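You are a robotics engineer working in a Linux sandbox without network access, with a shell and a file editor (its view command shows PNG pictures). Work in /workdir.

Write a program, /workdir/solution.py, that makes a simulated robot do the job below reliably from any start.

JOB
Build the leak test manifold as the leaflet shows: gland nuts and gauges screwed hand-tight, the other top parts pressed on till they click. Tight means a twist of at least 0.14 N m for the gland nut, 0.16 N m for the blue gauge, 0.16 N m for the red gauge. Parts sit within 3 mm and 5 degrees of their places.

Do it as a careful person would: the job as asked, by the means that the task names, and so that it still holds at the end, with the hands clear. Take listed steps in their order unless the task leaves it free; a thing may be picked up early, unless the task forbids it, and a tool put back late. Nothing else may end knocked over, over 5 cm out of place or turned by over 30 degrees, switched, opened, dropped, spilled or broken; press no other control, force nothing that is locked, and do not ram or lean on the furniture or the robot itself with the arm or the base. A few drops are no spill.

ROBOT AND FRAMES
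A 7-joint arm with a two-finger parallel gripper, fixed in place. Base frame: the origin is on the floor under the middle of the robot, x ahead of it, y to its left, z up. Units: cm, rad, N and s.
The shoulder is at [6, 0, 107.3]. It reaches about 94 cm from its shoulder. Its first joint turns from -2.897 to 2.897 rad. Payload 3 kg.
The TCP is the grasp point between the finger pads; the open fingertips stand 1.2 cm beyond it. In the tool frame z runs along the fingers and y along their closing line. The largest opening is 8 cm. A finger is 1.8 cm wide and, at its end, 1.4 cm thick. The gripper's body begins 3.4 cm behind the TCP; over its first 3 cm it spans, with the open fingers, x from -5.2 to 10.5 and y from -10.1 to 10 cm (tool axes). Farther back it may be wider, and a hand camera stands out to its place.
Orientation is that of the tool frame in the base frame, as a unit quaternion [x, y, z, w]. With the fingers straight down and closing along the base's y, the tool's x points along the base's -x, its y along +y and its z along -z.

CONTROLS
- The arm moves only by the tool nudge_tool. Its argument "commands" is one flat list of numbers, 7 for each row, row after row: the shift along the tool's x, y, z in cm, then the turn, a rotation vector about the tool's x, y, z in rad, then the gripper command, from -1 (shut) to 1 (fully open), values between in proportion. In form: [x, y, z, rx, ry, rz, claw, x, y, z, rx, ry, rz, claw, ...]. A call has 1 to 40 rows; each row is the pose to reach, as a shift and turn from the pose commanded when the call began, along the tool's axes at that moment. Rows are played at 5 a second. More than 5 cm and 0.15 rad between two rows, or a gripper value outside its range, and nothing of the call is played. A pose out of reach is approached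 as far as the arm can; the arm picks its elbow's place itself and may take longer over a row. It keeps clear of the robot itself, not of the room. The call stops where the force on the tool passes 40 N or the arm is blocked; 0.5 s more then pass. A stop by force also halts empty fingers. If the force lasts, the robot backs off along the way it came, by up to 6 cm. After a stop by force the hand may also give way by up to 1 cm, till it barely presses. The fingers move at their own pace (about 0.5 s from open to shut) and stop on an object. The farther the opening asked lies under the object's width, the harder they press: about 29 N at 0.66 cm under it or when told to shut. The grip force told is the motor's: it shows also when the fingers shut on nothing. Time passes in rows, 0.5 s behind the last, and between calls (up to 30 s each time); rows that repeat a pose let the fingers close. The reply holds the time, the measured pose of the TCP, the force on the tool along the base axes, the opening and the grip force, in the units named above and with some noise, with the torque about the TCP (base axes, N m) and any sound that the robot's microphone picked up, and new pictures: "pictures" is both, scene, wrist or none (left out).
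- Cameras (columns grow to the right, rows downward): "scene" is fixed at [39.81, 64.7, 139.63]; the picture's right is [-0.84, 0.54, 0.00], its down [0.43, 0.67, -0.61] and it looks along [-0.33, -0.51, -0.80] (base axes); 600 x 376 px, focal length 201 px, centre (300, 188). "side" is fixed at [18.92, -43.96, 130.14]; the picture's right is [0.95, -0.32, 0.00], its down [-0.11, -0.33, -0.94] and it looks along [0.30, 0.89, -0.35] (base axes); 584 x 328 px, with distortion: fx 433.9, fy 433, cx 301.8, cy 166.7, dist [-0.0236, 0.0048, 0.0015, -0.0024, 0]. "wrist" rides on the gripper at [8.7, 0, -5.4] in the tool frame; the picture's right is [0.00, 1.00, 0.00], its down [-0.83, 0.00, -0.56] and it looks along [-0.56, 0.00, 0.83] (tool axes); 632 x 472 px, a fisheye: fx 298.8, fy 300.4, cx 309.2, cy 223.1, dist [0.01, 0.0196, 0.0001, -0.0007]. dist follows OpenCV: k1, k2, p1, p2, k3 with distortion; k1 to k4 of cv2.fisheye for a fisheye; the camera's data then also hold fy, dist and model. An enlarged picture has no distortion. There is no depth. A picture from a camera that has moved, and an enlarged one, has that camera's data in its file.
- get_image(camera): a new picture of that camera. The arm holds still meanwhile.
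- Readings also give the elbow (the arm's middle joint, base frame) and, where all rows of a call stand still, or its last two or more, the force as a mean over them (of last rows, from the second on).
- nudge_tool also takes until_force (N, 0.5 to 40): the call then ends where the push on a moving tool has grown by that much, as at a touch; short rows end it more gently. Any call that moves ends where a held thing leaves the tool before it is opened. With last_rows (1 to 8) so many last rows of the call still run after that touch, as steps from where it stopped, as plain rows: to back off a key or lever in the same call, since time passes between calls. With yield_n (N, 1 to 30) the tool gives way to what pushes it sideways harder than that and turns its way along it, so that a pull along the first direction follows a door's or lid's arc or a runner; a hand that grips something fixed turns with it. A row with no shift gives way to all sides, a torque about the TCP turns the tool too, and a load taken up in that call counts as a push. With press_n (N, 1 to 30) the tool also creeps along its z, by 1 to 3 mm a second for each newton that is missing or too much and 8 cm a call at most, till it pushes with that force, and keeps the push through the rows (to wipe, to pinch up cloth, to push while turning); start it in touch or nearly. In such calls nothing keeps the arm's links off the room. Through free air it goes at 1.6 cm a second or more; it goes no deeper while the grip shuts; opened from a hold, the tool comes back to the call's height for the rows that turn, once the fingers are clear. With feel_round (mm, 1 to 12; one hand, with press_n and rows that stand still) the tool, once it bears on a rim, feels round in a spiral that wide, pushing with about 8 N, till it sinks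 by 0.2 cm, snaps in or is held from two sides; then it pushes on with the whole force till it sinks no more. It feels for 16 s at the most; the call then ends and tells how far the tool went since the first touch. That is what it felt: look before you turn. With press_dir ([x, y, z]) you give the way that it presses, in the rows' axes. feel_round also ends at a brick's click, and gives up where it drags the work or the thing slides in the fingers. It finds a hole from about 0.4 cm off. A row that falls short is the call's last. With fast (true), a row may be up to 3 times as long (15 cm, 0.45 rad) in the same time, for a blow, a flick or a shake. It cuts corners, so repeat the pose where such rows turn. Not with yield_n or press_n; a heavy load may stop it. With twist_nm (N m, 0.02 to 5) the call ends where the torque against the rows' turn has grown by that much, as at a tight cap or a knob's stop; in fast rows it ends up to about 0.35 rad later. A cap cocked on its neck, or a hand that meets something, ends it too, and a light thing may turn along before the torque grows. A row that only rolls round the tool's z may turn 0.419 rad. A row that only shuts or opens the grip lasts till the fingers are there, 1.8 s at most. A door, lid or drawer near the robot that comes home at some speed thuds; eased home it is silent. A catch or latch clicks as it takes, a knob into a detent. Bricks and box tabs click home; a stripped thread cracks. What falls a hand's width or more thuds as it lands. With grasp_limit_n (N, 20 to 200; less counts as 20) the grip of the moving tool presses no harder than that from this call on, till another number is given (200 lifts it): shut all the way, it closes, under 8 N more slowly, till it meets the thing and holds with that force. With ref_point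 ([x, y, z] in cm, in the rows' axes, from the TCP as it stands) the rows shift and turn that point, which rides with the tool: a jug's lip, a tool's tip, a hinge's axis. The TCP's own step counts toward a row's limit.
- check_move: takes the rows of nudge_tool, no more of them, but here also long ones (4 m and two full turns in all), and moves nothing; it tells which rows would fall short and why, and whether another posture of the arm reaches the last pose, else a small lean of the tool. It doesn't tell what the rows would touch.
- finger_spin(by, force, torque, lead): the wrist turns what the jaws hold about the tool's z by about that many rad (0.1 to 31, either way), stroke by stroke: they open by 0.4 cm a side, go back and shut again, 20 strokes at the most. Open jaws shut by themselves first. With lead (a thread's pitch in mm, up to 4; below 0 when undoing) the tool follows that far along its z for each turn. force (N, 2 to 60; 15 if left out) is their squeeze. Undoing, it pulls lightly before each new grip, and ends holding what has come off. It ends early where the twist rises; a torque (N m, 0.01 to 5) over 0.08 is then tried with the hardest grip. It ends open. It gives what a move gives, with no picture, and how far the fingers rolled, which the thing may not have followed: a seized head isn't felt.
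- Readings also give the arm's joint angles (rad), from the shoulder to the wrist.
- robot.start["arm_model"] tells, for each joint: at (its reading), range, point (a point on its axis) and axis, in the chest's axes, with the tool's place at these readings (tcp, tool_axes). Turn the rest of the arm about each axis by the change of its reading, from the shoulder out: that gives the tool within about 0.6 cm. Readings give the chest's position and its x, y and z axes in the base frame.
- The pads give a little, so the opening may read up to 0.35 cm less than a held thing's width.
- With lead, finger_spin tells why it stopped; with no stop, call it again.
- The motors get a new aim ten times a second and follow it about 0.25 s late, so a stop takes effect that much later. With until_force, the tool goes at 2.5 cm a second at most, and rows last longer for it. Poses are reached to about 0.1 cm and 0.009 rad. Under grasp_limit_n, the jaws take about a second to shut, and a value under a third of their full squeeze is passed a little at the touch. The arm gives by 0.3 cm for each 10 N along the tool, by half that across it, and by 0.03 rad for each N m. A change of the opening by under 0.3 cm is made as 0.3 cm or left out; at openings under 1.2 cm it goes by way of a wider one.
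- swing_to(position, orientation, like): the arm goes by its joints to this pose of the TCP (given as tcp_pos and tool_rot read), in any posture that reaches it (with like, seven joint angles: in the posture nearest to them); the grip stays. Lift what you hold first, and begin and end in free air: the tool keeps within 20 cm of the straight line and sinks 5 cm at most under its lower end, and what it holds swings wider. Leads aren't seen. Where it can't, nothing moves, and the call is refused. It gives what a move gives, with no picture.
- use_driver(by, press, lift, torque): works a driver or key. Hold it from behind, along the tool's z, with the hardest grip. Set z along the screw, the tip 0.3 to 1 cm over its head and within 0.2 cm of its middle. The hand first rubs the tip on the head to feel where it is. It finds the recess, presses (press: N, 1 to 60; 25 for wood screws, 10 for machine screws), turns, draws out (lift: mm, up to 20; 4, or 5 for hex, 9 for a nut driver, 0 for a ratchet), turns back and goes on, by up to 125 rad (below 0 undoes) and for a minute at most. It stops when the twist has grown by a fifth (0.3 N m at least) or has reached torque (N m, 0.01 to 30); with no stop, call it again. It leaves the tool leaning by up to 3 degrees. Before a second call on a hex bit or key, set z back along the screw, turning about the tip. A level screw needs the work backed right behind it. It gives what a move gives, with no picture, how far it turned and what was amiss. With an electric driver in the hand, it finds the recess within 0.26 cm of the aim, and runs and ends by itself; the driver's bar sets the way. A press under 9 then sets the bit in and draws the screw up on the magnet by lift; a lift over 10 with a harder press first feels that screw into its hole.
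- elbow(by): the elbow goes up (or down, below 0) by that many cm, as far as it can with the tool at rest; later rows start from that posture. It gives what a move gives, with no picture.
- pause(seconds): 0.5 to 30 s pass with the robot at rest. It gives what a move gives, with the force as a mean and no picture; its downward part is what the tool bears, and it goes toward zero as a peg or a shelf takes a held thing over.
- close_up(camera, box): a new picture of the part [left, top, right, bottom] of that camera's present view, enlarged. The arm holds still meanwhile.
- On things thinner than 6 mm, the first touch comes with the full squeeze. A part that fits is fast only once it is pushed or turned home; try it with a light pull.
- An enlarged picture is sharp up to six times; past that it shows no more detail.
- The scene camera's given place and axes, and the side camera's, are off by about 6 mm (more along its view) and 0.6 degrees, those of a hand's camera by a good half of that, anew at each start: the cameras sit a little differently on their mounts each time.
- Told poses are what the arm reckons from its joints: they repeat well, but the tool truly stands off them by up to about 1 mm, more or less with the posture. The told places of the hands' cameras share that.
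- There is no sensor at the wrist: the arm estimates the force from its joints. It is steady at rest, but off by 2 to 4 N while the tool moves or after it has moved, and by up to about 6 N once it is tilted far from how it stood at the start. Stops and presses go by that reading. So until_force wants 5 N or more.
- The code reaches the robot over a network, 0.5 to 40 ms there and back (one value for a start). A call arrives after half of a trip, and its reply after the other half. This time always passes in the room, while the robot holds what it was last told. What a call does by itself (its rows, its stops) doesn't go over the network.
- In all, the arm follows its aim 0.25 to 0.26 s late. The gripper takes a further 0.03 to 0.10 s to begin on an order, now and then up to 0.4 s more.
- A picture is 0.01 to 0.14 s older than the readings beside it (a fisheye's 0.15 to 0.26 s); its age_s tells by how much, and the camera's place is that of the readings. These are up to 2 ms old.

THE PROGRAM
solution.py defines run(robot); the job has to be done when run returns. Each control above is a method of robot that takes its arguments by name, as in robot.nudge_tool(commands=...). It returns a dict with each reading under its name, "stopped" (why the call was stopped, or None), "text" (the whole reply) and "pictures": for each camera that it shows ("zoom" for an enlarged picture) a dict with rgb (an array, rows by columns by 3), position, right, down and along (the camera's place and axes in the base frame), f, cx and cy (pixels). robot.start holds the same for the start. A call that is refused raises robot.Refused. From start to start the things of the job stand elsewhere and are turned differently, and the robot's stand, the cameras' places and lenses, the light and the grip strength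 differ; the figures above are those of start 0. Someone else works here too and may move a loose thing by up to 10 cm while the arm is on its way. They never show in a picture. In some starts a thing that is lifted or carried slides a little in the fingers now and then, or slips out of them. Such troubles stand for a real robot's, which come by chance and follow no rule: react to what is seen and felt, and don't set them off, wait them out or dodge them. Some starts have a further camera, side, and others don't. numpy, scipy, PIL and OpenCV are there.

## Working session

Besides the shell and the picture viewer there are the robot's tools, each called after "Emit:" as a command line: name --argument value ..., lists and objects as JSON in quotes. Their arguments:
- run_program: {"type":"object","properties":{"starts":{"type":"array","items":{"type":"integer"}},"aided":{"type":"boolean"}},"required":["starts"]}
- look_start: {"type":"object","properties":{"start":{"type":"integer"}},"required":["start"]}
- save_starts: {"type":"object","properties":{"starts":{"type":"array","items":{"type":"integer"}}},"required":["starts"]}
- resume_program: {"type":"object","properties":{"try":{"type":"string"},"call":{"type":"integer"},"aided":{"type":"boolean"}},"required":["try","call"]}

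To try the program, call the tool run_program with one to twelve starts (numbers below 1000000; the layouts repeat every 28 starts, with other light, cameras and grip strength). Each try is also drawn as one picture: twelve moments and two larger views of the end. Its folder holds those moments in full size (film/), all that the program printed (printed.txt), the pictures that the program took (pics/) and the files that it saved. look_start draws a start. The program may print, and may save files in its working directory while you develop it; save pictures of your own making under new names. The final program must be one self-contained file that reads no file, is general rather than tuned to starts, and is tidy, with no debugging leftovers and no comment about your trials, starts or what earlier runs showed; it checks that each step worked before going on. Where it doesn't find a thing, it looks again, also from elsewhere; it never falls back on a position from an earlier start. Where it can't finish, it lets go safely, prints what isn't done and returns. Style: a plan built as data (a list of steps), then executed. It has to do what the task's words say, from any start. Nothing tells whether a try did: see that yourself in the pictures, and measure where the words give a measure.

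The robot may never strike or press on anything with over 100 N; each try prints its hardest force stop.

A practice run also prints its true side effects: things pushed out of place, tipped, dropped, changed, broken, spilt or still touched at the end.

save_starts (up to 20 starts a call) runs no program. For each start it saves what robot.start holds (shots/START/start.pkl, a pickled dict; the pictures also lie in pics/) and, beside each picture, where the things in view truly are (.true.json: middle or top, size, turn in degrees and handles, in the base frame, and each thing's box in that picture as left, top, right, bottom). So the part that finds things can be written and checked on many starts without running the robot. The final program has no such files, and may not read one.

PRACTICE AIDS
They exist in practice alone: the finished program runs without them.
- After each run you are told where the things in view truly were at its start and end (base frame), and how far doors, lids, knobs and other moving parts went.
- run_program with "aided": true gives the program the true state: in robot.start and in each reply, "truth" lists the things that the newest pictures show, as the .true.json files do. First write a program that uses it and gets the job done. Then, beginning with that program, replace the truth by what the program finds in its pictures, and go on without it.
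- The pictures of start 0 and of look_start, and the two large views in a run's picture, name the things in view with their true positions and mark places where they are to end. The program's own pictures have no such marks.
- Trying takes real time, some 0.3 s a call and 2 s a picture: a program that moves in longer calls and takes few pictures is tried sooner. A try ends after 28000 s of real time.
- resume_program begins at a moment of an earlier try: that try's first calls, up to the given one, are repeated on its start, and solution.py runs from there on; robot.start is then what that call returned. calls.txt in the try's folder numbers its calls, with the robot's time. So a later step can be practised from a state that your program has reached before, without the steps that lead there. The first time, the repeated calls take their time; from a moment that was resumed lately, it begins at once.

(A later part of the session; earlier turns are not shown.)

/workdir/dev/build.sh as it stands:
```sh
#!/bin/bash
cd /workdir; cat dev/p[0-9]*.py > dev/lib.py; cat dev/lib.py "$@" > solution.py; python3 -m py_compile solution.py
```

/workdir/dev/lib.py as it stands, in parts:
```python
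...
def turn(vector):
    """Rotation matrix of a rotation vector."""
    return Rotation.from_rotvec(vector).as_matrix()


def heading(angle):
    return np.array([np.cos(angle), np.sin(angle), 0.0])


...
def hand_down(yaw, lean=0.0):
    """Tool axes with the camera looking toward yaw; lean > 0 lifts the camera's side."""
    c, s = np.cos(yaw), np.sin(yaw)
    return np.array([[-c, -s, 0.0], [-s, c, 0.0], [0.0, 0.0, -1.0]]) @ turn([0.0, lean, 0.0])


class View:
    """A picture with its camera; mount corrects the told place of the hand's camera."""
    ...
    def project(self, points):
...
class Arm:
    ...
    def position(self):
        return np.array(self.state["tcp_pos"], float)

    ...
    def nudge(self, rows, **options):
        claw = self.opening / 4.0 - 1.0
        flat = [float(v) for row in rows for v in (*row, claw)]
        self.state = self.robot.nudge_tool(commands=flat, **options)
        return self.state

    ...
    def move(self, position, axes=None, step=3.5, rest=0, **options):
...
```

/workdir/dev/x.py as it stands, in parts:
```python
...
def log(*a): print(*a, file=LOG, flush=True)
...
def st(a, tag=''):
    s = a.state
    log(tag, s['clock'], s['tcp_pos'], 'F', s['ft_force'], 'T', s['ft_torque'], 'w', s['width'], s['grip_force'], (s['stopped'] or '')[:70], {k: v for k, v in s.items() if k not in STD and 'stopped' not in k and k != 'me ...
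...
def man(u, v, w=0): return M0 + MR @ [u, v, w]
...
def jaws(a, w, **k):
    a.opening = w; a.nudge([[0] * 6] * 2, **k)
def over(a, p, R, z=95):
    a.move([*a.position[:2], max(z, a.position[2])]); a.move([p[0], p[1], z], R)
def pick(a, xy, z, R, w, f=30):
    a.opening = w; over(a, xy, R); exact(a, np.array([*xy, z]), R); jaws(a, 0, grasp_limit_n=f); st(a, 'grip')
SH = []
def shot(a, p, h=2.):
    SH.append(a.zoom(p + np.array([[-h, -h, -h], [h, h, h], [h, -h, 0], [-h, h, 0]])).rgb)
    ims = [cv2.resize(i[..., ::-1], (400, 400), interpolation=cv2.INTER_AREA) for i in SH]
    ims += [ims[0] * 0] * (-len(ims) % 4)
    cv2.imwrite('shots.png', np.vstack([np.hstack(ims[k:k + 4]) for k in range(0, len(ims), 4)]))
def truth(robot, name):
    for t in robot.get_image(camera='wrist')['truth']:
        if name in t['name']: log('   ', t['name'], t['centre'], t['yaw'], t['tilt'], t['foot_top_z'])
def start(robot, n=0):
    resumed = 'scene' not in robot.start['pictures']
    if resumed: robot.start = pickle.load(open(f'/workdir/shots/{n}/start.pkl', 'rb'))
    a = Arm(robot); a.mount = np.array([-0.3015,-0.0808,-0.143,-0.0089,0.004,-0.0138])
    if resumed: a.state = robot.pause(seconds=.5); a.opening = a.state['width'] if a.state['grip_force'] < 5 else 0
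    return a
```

```bash
cd /workdir; cat runs/012_start0/log.txt | grep -v '84.2, 85.4'
```

```text
grip 218.5 [38.91, 35.51, 85.98] F [0.0, -0.2, 0.0] T [0.09, 0.02, -0.01] w 1.21 29.1  
above [0.15, 0] 222.6 [56.82, 46.08, 91.1] F [1.1, -0.6, -1.2] T [0.05, 0.12, -0.14] w 1.21 28.9  
feel 229.1 [56.76, 45.99, 90.47] F [-1.8, -2.7, 2.4] T [0.06, 0.08, -0.02] w 1.21 28.8 stopped in row 3: it sank and bears again, or is held from two sides;  {'the tool went since the first touch': [-0.06, -0.06, -0.47]}
above [0, 0.25] 230.7 [56.68, 46.22, 91.21] F [0.2, -0.3, 0.9] T [0.06, -0.03, -0.15] w 1.21 29.2  
feel 234.2 [56.64, 46.0, 90.5] F [0.4, -0.3, 1.2] T [0.08, 0.06, -0.15] w 1.21 29.3 stopped in row 3: it sank and bears again, or is held from two sides;  {'the tool went since the first touch': [-0.04, -0.28, -0.54]}
above [-0.2, -0.2] 235.9 [56.42, 45.85, 91.28] F [-0.1, -0.4, 0.9] T [0.12, 0.03, -0.02] w 1.21 29.2  
feel 240.8 [56.69, 45.94, 90.53] F [-0.4, -2.5, 1.8] T [0.39, -0.12, -0.05] w 1.21 28.8 stopped in row 3: it sank and bears again, or is held from two sides;  {'the tool went since the first touch': [0.25, 0.11, -0.55]}
above [0, 0] 242.4 [56.64, 45.98, 91.15] F [-0.7, -1.2, 0.7] T [0.11, -0.01, -0.04] w 1.21 28.9  
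feel 247.6 [56.65, 45.94, 90.5] F [-0.1, 0.1, -1.3] T [0.11, 0.06, -0.08] w 1.21 28.9 stopped in row 3: it sank and bears again, or is held from two sides;  {'the tool went since the first touch': [-0.01, -0.05, 0.01]}
    valve seat [56.7, 46.0, 87.4] -111.0 0 [86.8, 88.0]
grip 256.9 [46.76, 46.48, 86.7] F [-0.6, -1.7, 0.1] T [0.18, -0.06, 0.01] w 1.68 28.8  
feel 266.3 [62.3, 36.94, 90.31] F [0.0, -0.1, 1.7] T [0.06, -0.1, -0.09] w 1.68 29.5 stopped in row 3: it sank and bears again, or is held from two sides;  {'the tool went since the first touch': [-0.05, -0.04, 0.01]}
    gauze strainer [62.3, 37.0, 88.9] 13.0 0 [87.8, 90.0]
    gauze strainer [62.3, 37.0, 87.9] 11.0 0 [86.8, 89.0]
grip 277.0 [47.33, 62.43, 85.75] F [0.0, 0.0, -0.5] T [-0.02, 0.03, -0.16] w 3.2 28.6  
feel 288.2 [62.22, 36.93, 90.26] F [1.3, 1.4, 0.8] T [-0.07, 0.08, -0.2] w 3.2 28.6 stopped in row 3: it sank and bears again, or is held from two sides;  {'the tool went since the first touch': [-0.09, -0.09, -0.06]}
    sight ring [62.3, 37.0, 89.4] 158.0 0 [88.7, 90.1]
press 290.3 [62.35, 37.01, 89.95] F [-4.7, -2.7, 20.1] T [0.05, 0.02, -0.09] w 3.16 29.0  
    sight ring [62.3, 37.0, 89.4] 163.0 1 [88.7, 90.1]
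press 292.5 [62.32, 36.96, 89.85] F [-9.0, -3.7, 29.4] T [-0.18, 0.05, -0.13] w 3.16 29.2  {'heard': 'snap'}
    sight ring [62.3, 37.0, 89.3] 163.0 0 [88.6, 90.0]
    sight ring [62.3, 37.0, 89.3] 163.0 0 [88.6, 90.0]
grip 304.3 [39.96, 14.73, 88.21] F [-0.1, -1.2, 0.6] T [0.12, -0.02, 0.04] w 5.15 29.0  
feel 326.7 [62.22, 42.78, 92.02] F [6.5, 4.0, 10.1] T [-0.42, 0.06, -0.09] w 5.15 29.0  {'the tool went since the first touch': [-0.01, -0.01, -0.02]}
    blue gauge [62.3, 42.8, 90.3] 129.0 0 [88.1, 92.5]
spin 385.9 [62.25, 42.77, 91.54] F [-0.5, 0.2, -0.6] T [-0.04, 0.0, 0.03] w 6.55 0.0  {'fingers rolled': 17.104, 'strokes': 6}
    blue gauge [62.3, 42.8, 89.9] -129.0 0 [87.7, 92.1]
spin 407.6 [62.21, 42.8, 91.51] F [-1.2, -1.0, 0.0] T [0.1, -0.1, -0.02] w 6.51 0.1 the twist at the wrist rose to the torque asked for {'fingers rolled': 1.484, 'strokes': 3}
    blue gauge [62.3, 42.8, 89.9] 135.0 0 [87.7, 92.1]
grip 415.4 [46.94, 37.99, 86.08] F [-0.2, -0.8, 1.1] T [0.11, -0.04, 0.05] w 3.35 28.5  
feel 436.5 [57.06, 36.41, 92.46] F [-0.6, 1.2, 8.4] T [0.06, 0.01, -0.25] w 3.24 29.8  {'the tool went since the first touch': [0.25, -0.59, -0.61]}
press 438.6 [57.03, 36.9, 91.12] F [-1.6, 8.0, 17.8] T [0.18, 0.06, -0.04] w 0.7 29.0  
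press 440.8 [57.03, 36.9, 91.12] F [-5.8, 4.9, 31.1] T [0.09, 0.21, -0.07] w 0.7 28.8  
```

View /workdir/runs/012_start0/shots.png

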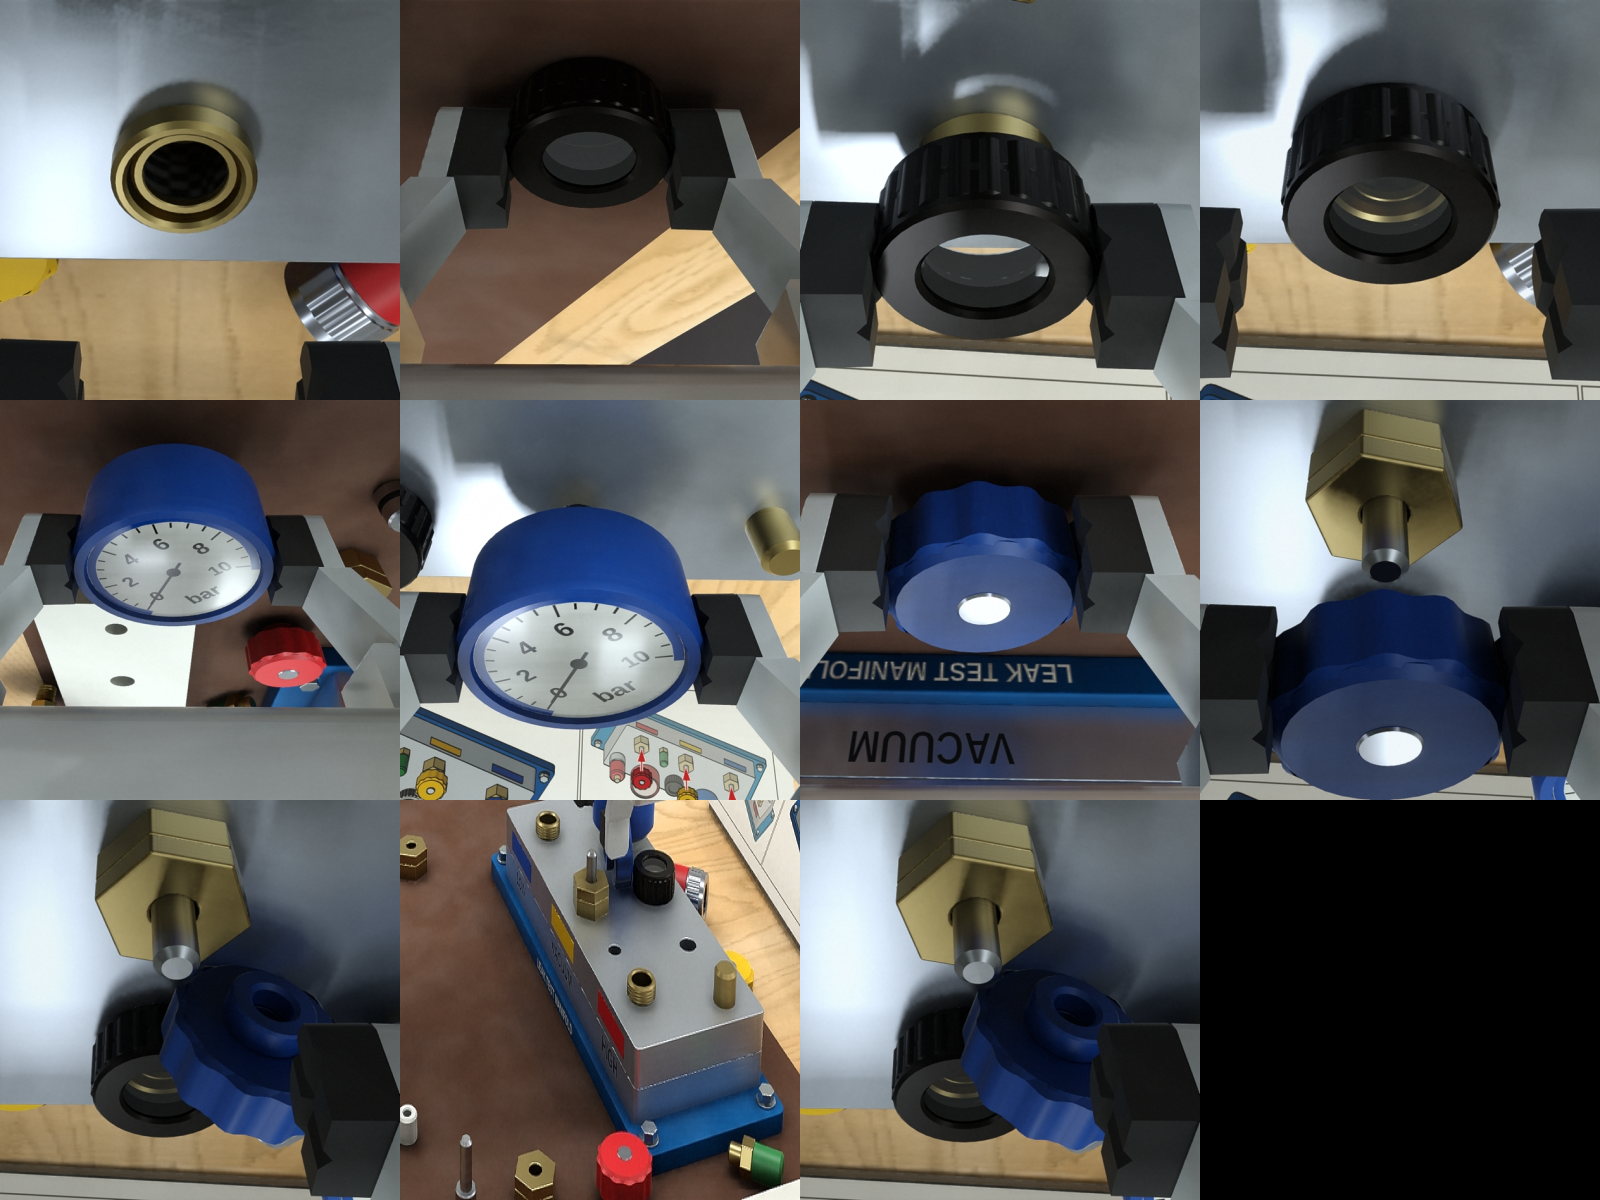

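```bash
cd /workdir
grep -n "" runs/012_start0/calls.txt | sed -n '172,186p'
cat > dev/e5.py <<'E'
def feel(a, n, w=3, rows=3):
    a.nudge([[0] * 6] * rows, press_n=n, feel_round=w); st(a, 'feel')
def side(robot, P, h=30):
    u = View(robot.start['pictures']['side']).project(P)
    SH.append(robot.close_up(camera='side', box=[int(v) for v in (*(u - h), *(u + h))])['pictures']['zoom']['rgb'])
def run(robot):
    a = start(robot); jaws(a, 7); a.move(a.position + [0, 0, 5])
    ax = heading(np.radians(-43)); c = np.array([61.3, 19.2, 84.95])
    R = hand_down(np.radians(-43))
    pick(a, (c + .5 * ax)[:2], 85.6, R, 2.6); shot(a, a.position)
    S = np.array([42., 37, 84.95]); R = hand_down(np.pi / 2)
    over(a, S, R); a.move([*S[:2], 85.9], R); a.move([*S[:2], 85.3], R, step=.1, until_force=6); st(a, 'down'); jaws(a, 2.6)
    a.move(a.position + [0, 0, 8]); truth(robot, 'vent')
    for name in ('vent',):
        R = hand_down(-np.pi / 2, .85)
        tip = np.array([0, 0, .75])
        g = S + [0, .3, 0]; p = g - R @ tip + [0, 0, .35]
        a.move(p + [0, 0, 8], R); a.move(p - 2 * R[:, 2], R); a.move(p, R, step=.3, until_force=6); st(a, 'at'); jaws(a, 0); st(a, 'grip'); shot(a, a.position); side(robot, p + [0, 3, 2], 45)
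        a.move(p + [0, 0, 8], R); truth(robot, name); shot(a, a.position)
        Q = turn([np.pi / 2, 0, 0]); R2 = Q @ R
        off = Q @ (p - (S + [0, -2.35, 0]))
        p2 = np.array([42., 44, 84.2]) + off
        a.move(p2 + [0, 0, 6], R2); truth(robot, name); shot(a, a.position)
        a.move(p2 + [0, 0, .5], R2); a.move(p2 - [0, 0, .5], R2, step=.1, until_force=5); st(a, 'stand'); log(p2); truth(robot, name); side(robot, p2 + [0, -3, 2], 45)
        jaws(a, 3); a.move(a.position - 4 * R2[:, 2], step=.5); truth(robot, name); shot(a, p2); a.move(a.position + [0, 0, 8])
    R = hand_down(0)
    pick(a, (42, 44), 87.6, R, 3); shot(a, a.position)
    H = man(4.5, -2.8, 0); R = hand_down(np.pi / 2); over(a, H, R, 97); p = H + [0, 0, 3.4 + .3]; a.move(p, R, rest=1); shot(a, H + [0, 0, 1])
    a.move(p - [0, 0, 1.5], R, step=.1, until_force=6); st(a, 'in'); truth(robot, 'vent'); feel(a, 8); truth(robot, 'vent')
    jaws(a, 2.6); a.move(p + [0, 0, 2]); truth(robot, 'vent'); jaws(a, 0)
    a.move(H + [0, 0, 3.5], R, step=.1, until_force=6); st(a, 'touch')
    for n in (12, 20, 30): a.nudge([[0] * 6] * 8, press_n=n); st(a, 'press'); truth(robot, 'vent')
    a.move(p + [0, 0, 4]); jaws(a, 4.2); shot(a, H + [0, 0, 1])
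    H = man(0, -2.8, 0); R = hand_down(np.radians(-42 + 60)); over(a, H, R); a.move(H + [0, 0, 1.9], R)
    for tq in (.3, .4, .6):
        a.state = robot.finger_spin(by=3, lead=1.5, torque=tq); st(a, f'spin {tq}'); truth(robot, 'nut')
E
dev/build.sh dev/x.py dev/e5.py
```

```text
172:172 308.2 s nudge_tool
173:173 309.3 s nudge_tool
174:174 309.3 s close_up
175:175 326.7 s nudge_tool
176:176 326.7 s get_image
177:177 385.9 s finger_spin
178:178 385.9 s get_image
179:179 407.6 s finger_spin
180:180 407.6 s get_image
181:181 408.7 s nudge_tool
182:182 409.6 s nudge_tool
183:183 410.6 s nudge_tool
184:184 412.1 s nudge_tool
185:185 413.4 s nudge_tool
186:186 414.3 s nudge_tool
```

Emit:
resume_program --try "012_start0" --call 180 --aided true

```text
start 0: the program ran to its end; ended at 571 s after 79 calls; force stops 0; side effects: none; picture: runs/013_start0/film.png
truly, at the start (base frame, cm): valve seat middle [39.3, 29.7, 84.8], turned -33.0 degrees; valve spindle middle [41.4, 23.0, 85.9], turned -52.0 degrees; valve seat middle [42.2, 40.1, 84.8], turned 101.0 degrees; valve spindle middle [43.2, 30.3, 85.9], turned -176.0 degrees; valve seat middle [38.9, 35.5, 84.8], turned -112.0 degrees; valve spindle middle [41.0, 51.4, 85.9], turned 91.0 degrees; gauze strainer middle [46.7, 46.5, 85.3], turned 13.0 degrees; gland nut middle [47.8, 29.8, 84.9], turned -47.0 degrees; gland nut middle [47.0, 55.0, 84.9], turned -91.0 degrees; gland nut middle [46.2, 22.5, 84.9], turned -120.0 degrees; sight ring middle [47.3, 62.5, 84.9], turned -175.0 degrees; safety vent middle [61.3, 19.2, 84.9], turned 47.0 degrees; blue gauge middle [40.0, 14.7, 86.4], turned 130.0 degrees; red gauge middle [59.8, 7.2, 86.4], turned -16.0 degrees; blue coupler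 middle [65.4, 58.5, 85.4], turned -47.0 degrees; red coupler middle [67.7, 42.2, 85.6], turned 48.0 degrees
truly, at the end (base frame, cm): valve seat middle [39.3, 29.7, 84.8], turned -33.0 degrees; valve spindle middle [42.5, 25.1, 84.8], turned -27.0 degrees; valve spindle middle [56.7, 37.0, 89.7], turned -173.0 degrees; valve seat middle [56.7, 46.0, 87.4], turned -111.0 degrees; valve spindle middle [41.0, 51.4, 85.9], turned 91.0 degrees; gauze strainer middle [62.3, 37.0, 87.9], turned 11.0 degrees; gland nut middle [56.7, 37.0, 89.3], turned -45.0 degrees; gland nut middle [47.0, 55.0, 84.9], turned -91.0 degrees; gland nut middle [46.2, 22.5, 84.9], turned -120.0 degrees; sight ring middle [62.3, 37.0, 89.3], turned 163.0 degrees; safety vent middle [40.1, 48.5, 85.0], turned -9.0 degrees; blue gauge middle [62.3, 42.8, 89.9], turned 135.0 degrees; red gauge middle [59.8, 7.2, 86.4], turned -16.0 degrees; red coupler middle [67.7, 42.2, 85.6], turned 48.0 degrees; blue handwheel middle [47.9, 37.6, 85.2], turned -160.0 degrees; yellow handwheel middle [67.0, 32.5, 85.2], turned -127.0 degrees
```

```bash
cd /workdir; cat runs/013_start0/log.txt | grep -v '84.2, 85.6'
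```

```text
grip 418.7 [61.75, 18.78, 85.66] F [1.1, -0.9, 0.3] T [0.11, 0.12, -0.06] w 1.56 29.2  
down 426.8 [42.03, 36.99, 85.68] F [-0.3, 0.0, 1.5] T [-0.04, 0.09, 0.07] w 1.56 29.0 stopped in row 6: the force on the tool changed by as much as was aske 
    safety vent [42.1, 36.4, 84.9] 180.0 90 [84.2, 85.7]
at 437.9 [42.02, 36.76, 85.86] F [0.3, -3.5, 0.6] T [0.53, 0.23, 0.07] w 2.57 0.1  
grip 439.0 [42.0, 36.76, 85.82] F [0.6, -2.1, 1.1] T [0.42, 0.29, 0.02] w 1.4 29.1  
    safety vent [42.0, 36.5, 92.9] -180.0 89 [92.2, 93.7]
    safety vent [42.3, 40.7, 92.9] 180.0 41 [91.0, 94.8]
stand 444.9 [42.68, 41.01, 94.68] F [-0.4, -7.0, -1.3] T [0.35, 0.45, 0.02] w 1.4 29.4 stopped in row 5: the arm was blocked (hand on something outside); the {'the wrist leant on something, up to 46 N': '', 'hardest press of base, trunk or arm so far': '46 N', 'stops so far': 3}
[42.         43.15501264 86.2865397 ]
    safety vent [42.6, 41.5, 93.9] -180.0 38 [91.9, 95.8]
    safety vent [40.1, 48.5, 85.0] -9.0 90 [83.8, 86.1]
grip 458.5 [41.96, 44.01, 87.6] F [0.3, -1.4, 1.7] T [0.18, 0.07, -0.05] w 0.0 21.7  {'hardest press of base, trunk or arm so far': '46 N', 'stops so far': 4}
in 467.8 [56.63, 32.51, 90.64] F [-0.5, -2.7, 0.4] T [0.3, -0.04, 0.01] w 0.0 22.3  {'hardest press of base, trunk or arm so far': '46 N', 'stops so far': 4}
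    safety vent [40.1, 48.5, 85.0] -9.0 90 [83.8, 86.1]
feel 478.9 [55.86, 32.21, 89.74] F [1.8, -9.5, 9.3] T [0.08, 0.19, -0.01] w 0.0 22.0  {'the tool went since the first touch': [-0.78, -0.29, 0.01], 'hardest press of base, trunk or arm so far': '46 N', 'stops so far': 4}
    safety vent [40.1, 48.5, 85.0] -9.0 90 [83.8, 86.1]
    safety vent [40.1, 48.5, 85.0] -9.0 90 [83.8, 86.1]
touch 487.2 [56.6, 32.56, 91.84] F [0.1, -0.3, 0.9] T [0.04, 0.05, -0.13] w 0.0 23.1  {'hardest press of base, trunk or arm so far': '46 N', 'stops so far': 4}
press 489.4 [56.65, 32.56, 89.74] F [-4.6, -4.3, 13.4] T [0.03, 0.11, 0.14] w 0.0 23.0  {'hardest press of base, trunk or arm so far': '46 N', 'stops so far': 4}
    safety vent [40.1, 48.5, 85.0] -9.0 90 [83.8, 86.1]
press 491.5 [56.65, 32.56, 89.74] F [-7.3, -5.8, 21.3] T [0.01, 0.2, 0.13] w 0.0 23.2  {'hardest press of base, trunk or arm so far': '46 N', 'stops so far': 4}
    safety vent [40.1, 48.5, 85.0] -9.0 90 [83.8, 86.1]
press 493.6 [56.65, 32.56, 89.74] F [-9.8, -7.6, 29.6] T [-0.05, 0.28, 0.08] w 0.0 22.9  {'hardest press of base, trunk or arm so far': '46 N', 'stops so far': 4}
    safety vent [40.1, 48.5, 85.0] -9.0 90 [83.8, 86.1]
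spin 0.3 510.9 [56.64, 36.98, 90.31] F [-0.4, -1.8, 0.7] T [0.1, 0.03, -0.02] w 4.1 0.1 the twist at the wrist rose to the torque asked for {'hardest press of base, trunk or arm so far': '46 N', 'stops so far': 4, 'fingers rolled': 0.035, 'strokes': 2}
    gland nut [56.7, 37.0, 89.3] -46.0 0 [88.6, 90.0]
spin 0.4 539.8 [56.67, 37.06, 90.33] F [-0.3, -0.7, -0.4] T [0.03, -0.04, -0.02] w 4.02 0.0 the twist at the wrist rose to the torque asked for {'hardest press of base, trunk or arm so far': '46 N', 'stops so far': 4, 'fingers rolled': 1.047, 'strokes': 4}
    gland nut [56.7, 37.0, 89.3] -46.0 0 [88.6, 90.0]
spin 0.6 571.2 [56.64, 37.03, 90.26] F [-0.1, -1.6, 0.7] T [0.05, -0.05, -0.09] w 4.06 0.1 it turns too hard, or the strokes slip, at about 0.34 N m {'hardest press of base, trunk or arm so far': '46 N', 'stops so far': 4, 'fingers rolled': 2.443, 'strokes': 4}
    gland nut [56.7, 37.0, 89.3] -45.0 0 [88.6, 90.0]
```

View /workdir/runs/013_start0/shots.png

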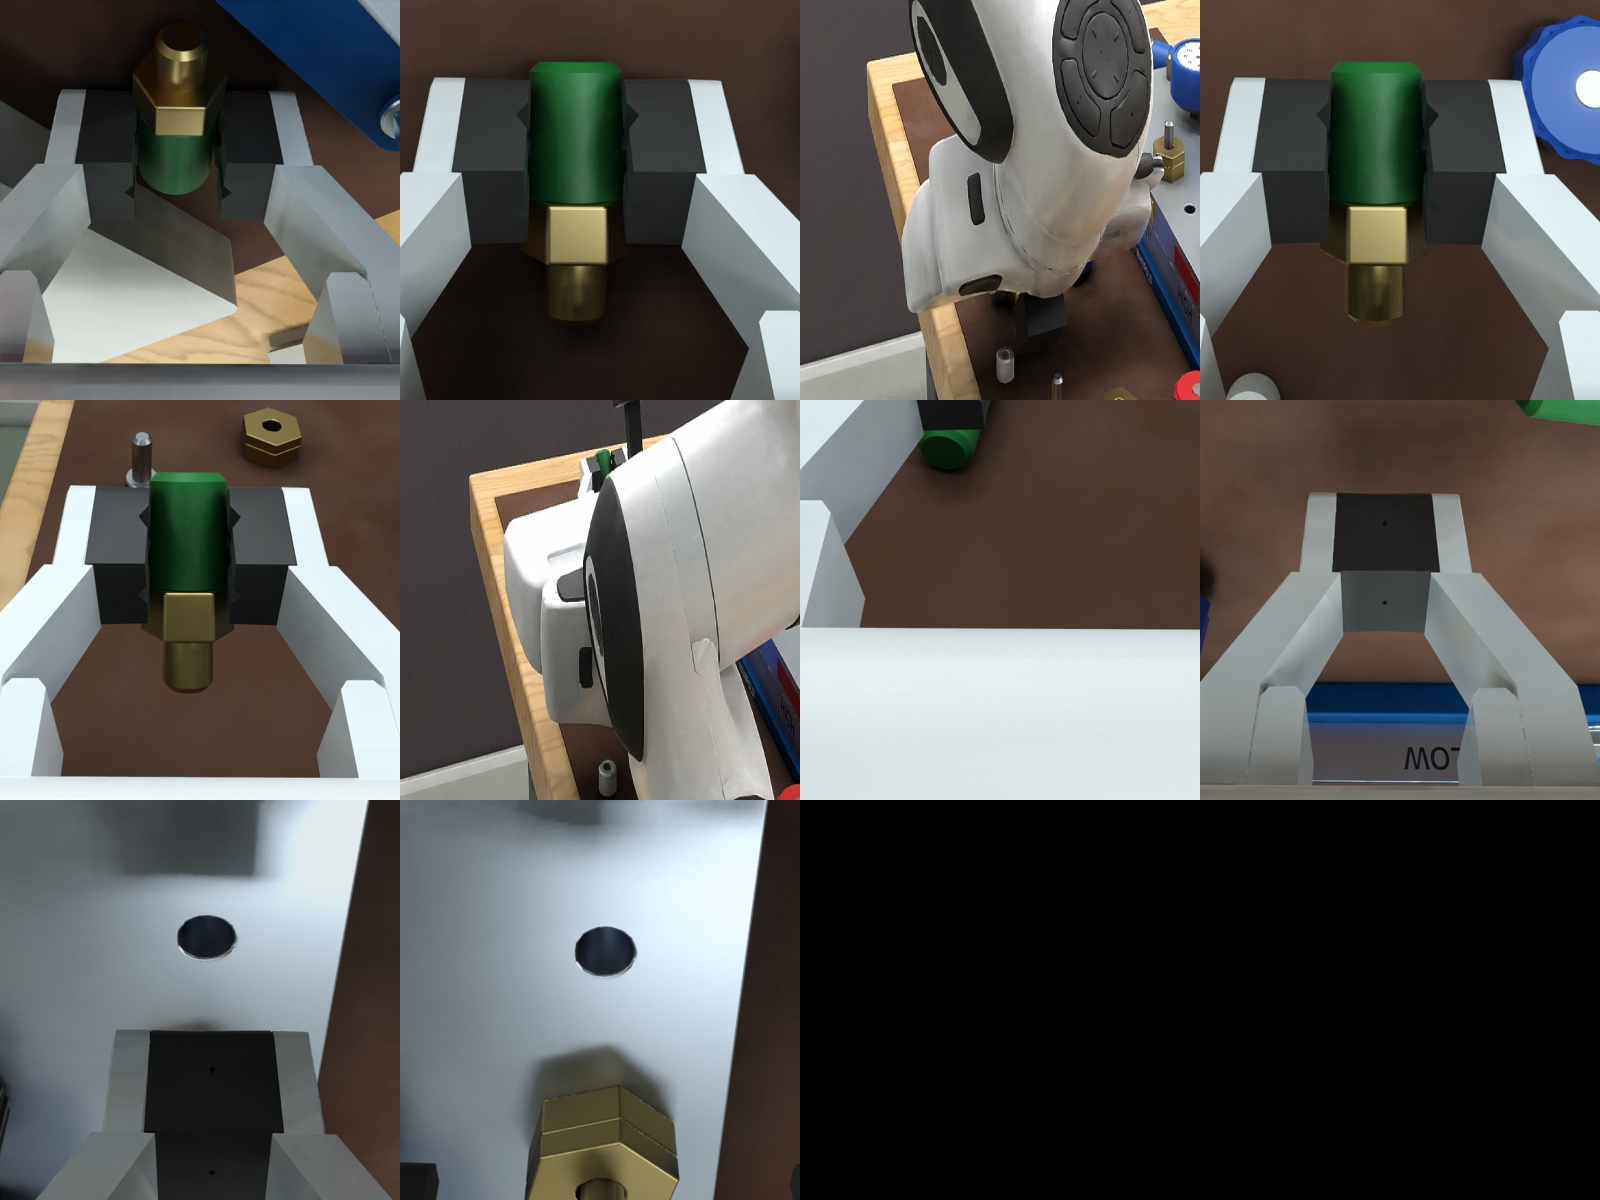

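```bash
cd /workdir
python3 - <<'E'
s=open('dev/e5.py').read()
s=s.replace("R = hand_down(-np.pi / 2, .85)","R = hand_down(np.pi / 2, .87)")
s=s.replace("off = Q @ (p - (S + [0, -2.35, 0]))","off = Q @ (p - (S + [0, -2.45, 0]))")
s=s[:s.index("    H = man(0, -2.8, 0); R = hand_down(np.radians(-42")]
s+='''    R = hand_down(0)
    pick(a, (47.9, 37.6), 86.1, R, 5); shot(a, a.position)
    H = man(0, -2.8, 3.0); over(a, H, R, 98); p = H + [0.0, 0, 1.9 + .3]; a.move(p, R, rest=1)
    a.move(p - [0, 0, 2], R, step=.1, until_force=6); st(a, 'in'); truth(robot, 'wheel')
    if a.position[2] > 93: feel(a, 8)
    for n in (12, 20, 30): a.nudge([[0] * 6] * 8, press_n=n); st(a, 'press'); truth(robot, 'blue hand')
    jaws(a, 4.6); a.move(p + [0, 0, 2]); shot(a, H)
'''
open('dev/e5.py','w').write(s)
E
dev/build.sh dev/x.py dev/e5.py
```

```text
(no output)
```

Emit:
resume_program --try "012_start0" --call 180 --aided true

```text
start 0: the program ran to its end; ended at 514 s after 91 calls; force stops 0; side effects: none; picture: runs/014_start0/film.png
truly, at the start (base frame, cm): valve seat middle [39.3, 29.7, 84.8], turned -33.0 degrees; valve spindle middle [41.4, 23.0, 85.9], turned -52.0 degrees; valve seat middle [42.2, 40.1, 84.8], turned 101.0 degrees; valve spindle middle [43.2, 30.3, 85.9], turned -176.0 degrees; valve seat middle [38.9, 35.5, 84.8], turned -112.0 degrees; valve spindle middle [41.0, 51.4, 85.9], turned 91.0 degrees; gauze strainer middle [46.7, 46.5, 85.3], turned 13.0 degrees; gland nut middle [47.8, 29.8, 84.9], turned -47.0 degrees; gland nut middle [47.0, 55.0, 84.9], turned -91.0 degrees; gland nut middle [46.2, 22.5, 84.9], turned -120.0 degrees; sight ring middle [47.3, 62.5, 84.9], turned -175.0 degrees; safety vent middle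 [61.3, 19.2, 84.9], turned 47.0 degrees; blue gauge middle [40.0, 14.7, 86.4], turned 130.0 degrees; red gauge middle [59.8, 7.2, 86.4], turned -16.0 degrees; blue coupler middle [65.4, 58.5, 85.4], turned -47.0 degrees; red coupler middle [67.7, 42.2, 85.6], turned 48.0 degrees
truly, at the end (base frame, cm): valve seat middle [39.3, 29.7, 84.8], turned -33.0 degrees; valve spindle middle [41.4, 23.0, 85.9], turned -52.0 degrees; valve spindle middle [56.7, 37.0, 89.7], turned -173.0 degrees; valve spindle middle [41.0, 51.4, 85.9], turned 91.0 degrees; gland nut middle [56.7, 37.0, 89.3], turned -43.0 degrees; gland nut middle [47.0, 55.0, 84.9], turned -91.0 degrees; gland nut middle [46.2, 22.5, 84.9], turned -120.0 degrees; sight ring middle [62.3, 37.0, 89.3], turned 163.0 degrees; safety vent middle [56.7, 32.5, 89.6], turned -91.0 degrees; blue gauge middle [62.3, 42.8, 89.9], turned 135.0 degrees; red gauge middle [59.8, 7.2, 86.4], turned -16.0 degrees; blue coupler middle [65.4, 58.5, 85.4], turned -47.0 degrees; red coupler middle [67.7, 42.2, 85.6], turned 48.0 degrees; blue handwheel middle [56.7, 37.1, 91.0], turned -161.0 degrees; yellow handwheel middle [67.0, 32.5, 85.2], turned -127.0 degrees; red handwheel middle [52.0, 20.8, 85.2], turned -30.0 degrees
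```

```bash
cd /workdir; cat runs/014_start0/log.txt | grep -v '84.2, 85.6'
```

```text
grip 418.9 [61.7, 18.87, 85.59] F [0.1, -0.1, 1.0] T [-0.01, 0.08, -0.12] w 1.56 29.6  
down 427.4 [42.04, 36.94, 85.6] F [0.3, -1.0, 2.5] T [0.09, 0.05, 0.03] w 1.56 29.1 stopped in row 7: the force on the tool changed by as much as was aske 
    safety vent [42.1, 36.4, 84.9] 179.0 90 [84.2, 85.7]
at 434.4 [42.08, 37.84, 85.79] F [-2.9, 0.5, 0.8] T [-0.21, -0.28, 0.3] w 2.57 0.1  
grip 435.5 [42.07, 37.83, 85.78] F [-2.3, 0.9, 1.7] T [-0.18, -0.22, 0.23] w 1.4 29.3  
    safety vent [42.0, 36.4, 92.9] 179.0 90 [92.2, 93.7]
    safety vent [42.0, 44.1, 92.1] -179.0 1 [90.2, 94.0]
stand 443.4 [41.93, 43.17, 87.42] F [0.6, -2.9, -0.5] T [0.55, 0.31, 0.05] w 1.36 28.4 stopped in row 10: the force on the tool changed by as much as was ask 
[42.         43.16638009 87.5232467 ]
    safety vent [42.0, 44.1, 86.1] -179.0 0 [84.2, 87.9]
    safety vent [42.0, 44.1, 86.0] -179.0 0 [84.2, 87.9]
grip 457.4 [42.01, 44.0, 87.62] F [0.3, -1.0, -0.3] T [0.13, 0.13, -0.1] w 1.4 28.8  
in 465.9 [56.64, 32.52, 91.27] F [-0.2, -0.9, 1.6] T [0.03, 0.05, -0.1] w 1.4 28.7 stopped in row 12: the force on the tool changed by as much as was ask 
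    safety vent [56.7, 32.5, 89.7] -89.0 0 [87.8, 91.5]
feel 470.9 [56.55, 32.45, 91.25] F [0.3, 0.1, 0.0] T [0.11, 0.09, -0.04] w 1.4 29.5 stopped in row 3: it sank and bears again, or is held from two sides;  {'the tool went since the first touch': [-0.11, -0.08, 0.01]}
    safety vent [56.7, 32.5, 89.7] -89.0 3 [87.8, 91.6]
    safety vent [56.7, 32.5, 89.7] -91.0 0 [87.8, 91.5]
touch 478.2 [56.56, 32.54, 92.66] F [-0.6, -1.1, 2.0] T [0.2, 0.06, -0.07] w 0.0 22.5 stopped in row 19: the force on the tool changed by as much as was ask 
press 480.3 [56.56, 32.55, 92.64] F [-2.2, -0.4, 12.2] T [-0.01, 0.11, -0.07] w 0.0 22.3  
    safety vent [56.7, 32.5, 89.7] -91.0 0 [87.8, 91.5]
press 482.4 [56.56, 32.55, 92.56] F [-7.7, -3.1, 19.2] T [0.01, 0.14, -0.1] w 0.0 22.6  {'heard': 'snap'}
    safety vent [56.7, 32.5, 89.6] -91.0 0 [87.7, 91.4]
press 484.6 [56.56, 32.55, 92.56] F [-10.4, -5.2, 29.8] T [-0.02, 0.2, -0.02] w 0.0 22.6  
    safety vent [56.7, 32.5, 89.6] -91.0 0 [87.7, 91.4]
grip 496.3 [47.91, 37.57, 86.1] F [0.1, -0.9, 1.4] T [0.07, 0.09, -0.09] w 3.43 29.4  
in 504.7 [56.65, 36.97, 91.91] F [-1.2, -1.1, 1.0] T [0.04, -0.02, 0.0] w 3.43 28.5 stopped in row 20: the force on the tool changed by as much as was ask 
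    blue handwheel [56.7, 37.0, 91.0] -161.0 0 [90.0, 92.0]
    yellow handwheel [67.0, 32.5, 85.2] -127.0 0 [84.2, 86.2]
    red handwheel [52.0, 20.8, 85.2] -30.0 0 [84.2, 86.2]
press 506.8 [56.68, 36.99, 91.9] F [-4.7, -4.1, 12.5] T [0.07, 0.06, 0.03] w 3.43 29.1  
    blue handwheel [56.7, 37.0, 91.0] -161.0 0 [90.0, 92.0]
press 509.0 [56.7, 37.0, 91.89] F [-5.7, -3.9, 19.2] T [0.03, 0.03, 0.03] w 3.43 29.7  
    blue handwheel [56.7, 37.0, 91.0] -161.0 0 [90.0, 92.0]
press 511.1 [56.78, 37.03, 91.31] F [-4.0, -5.9, 26.1] T [0.04, 0.09, -0.01] w 3.43 29.4  
    blue handwheel [56.7, 37.0, 91.0] -161.0 0 [90.0, 92.0]
```

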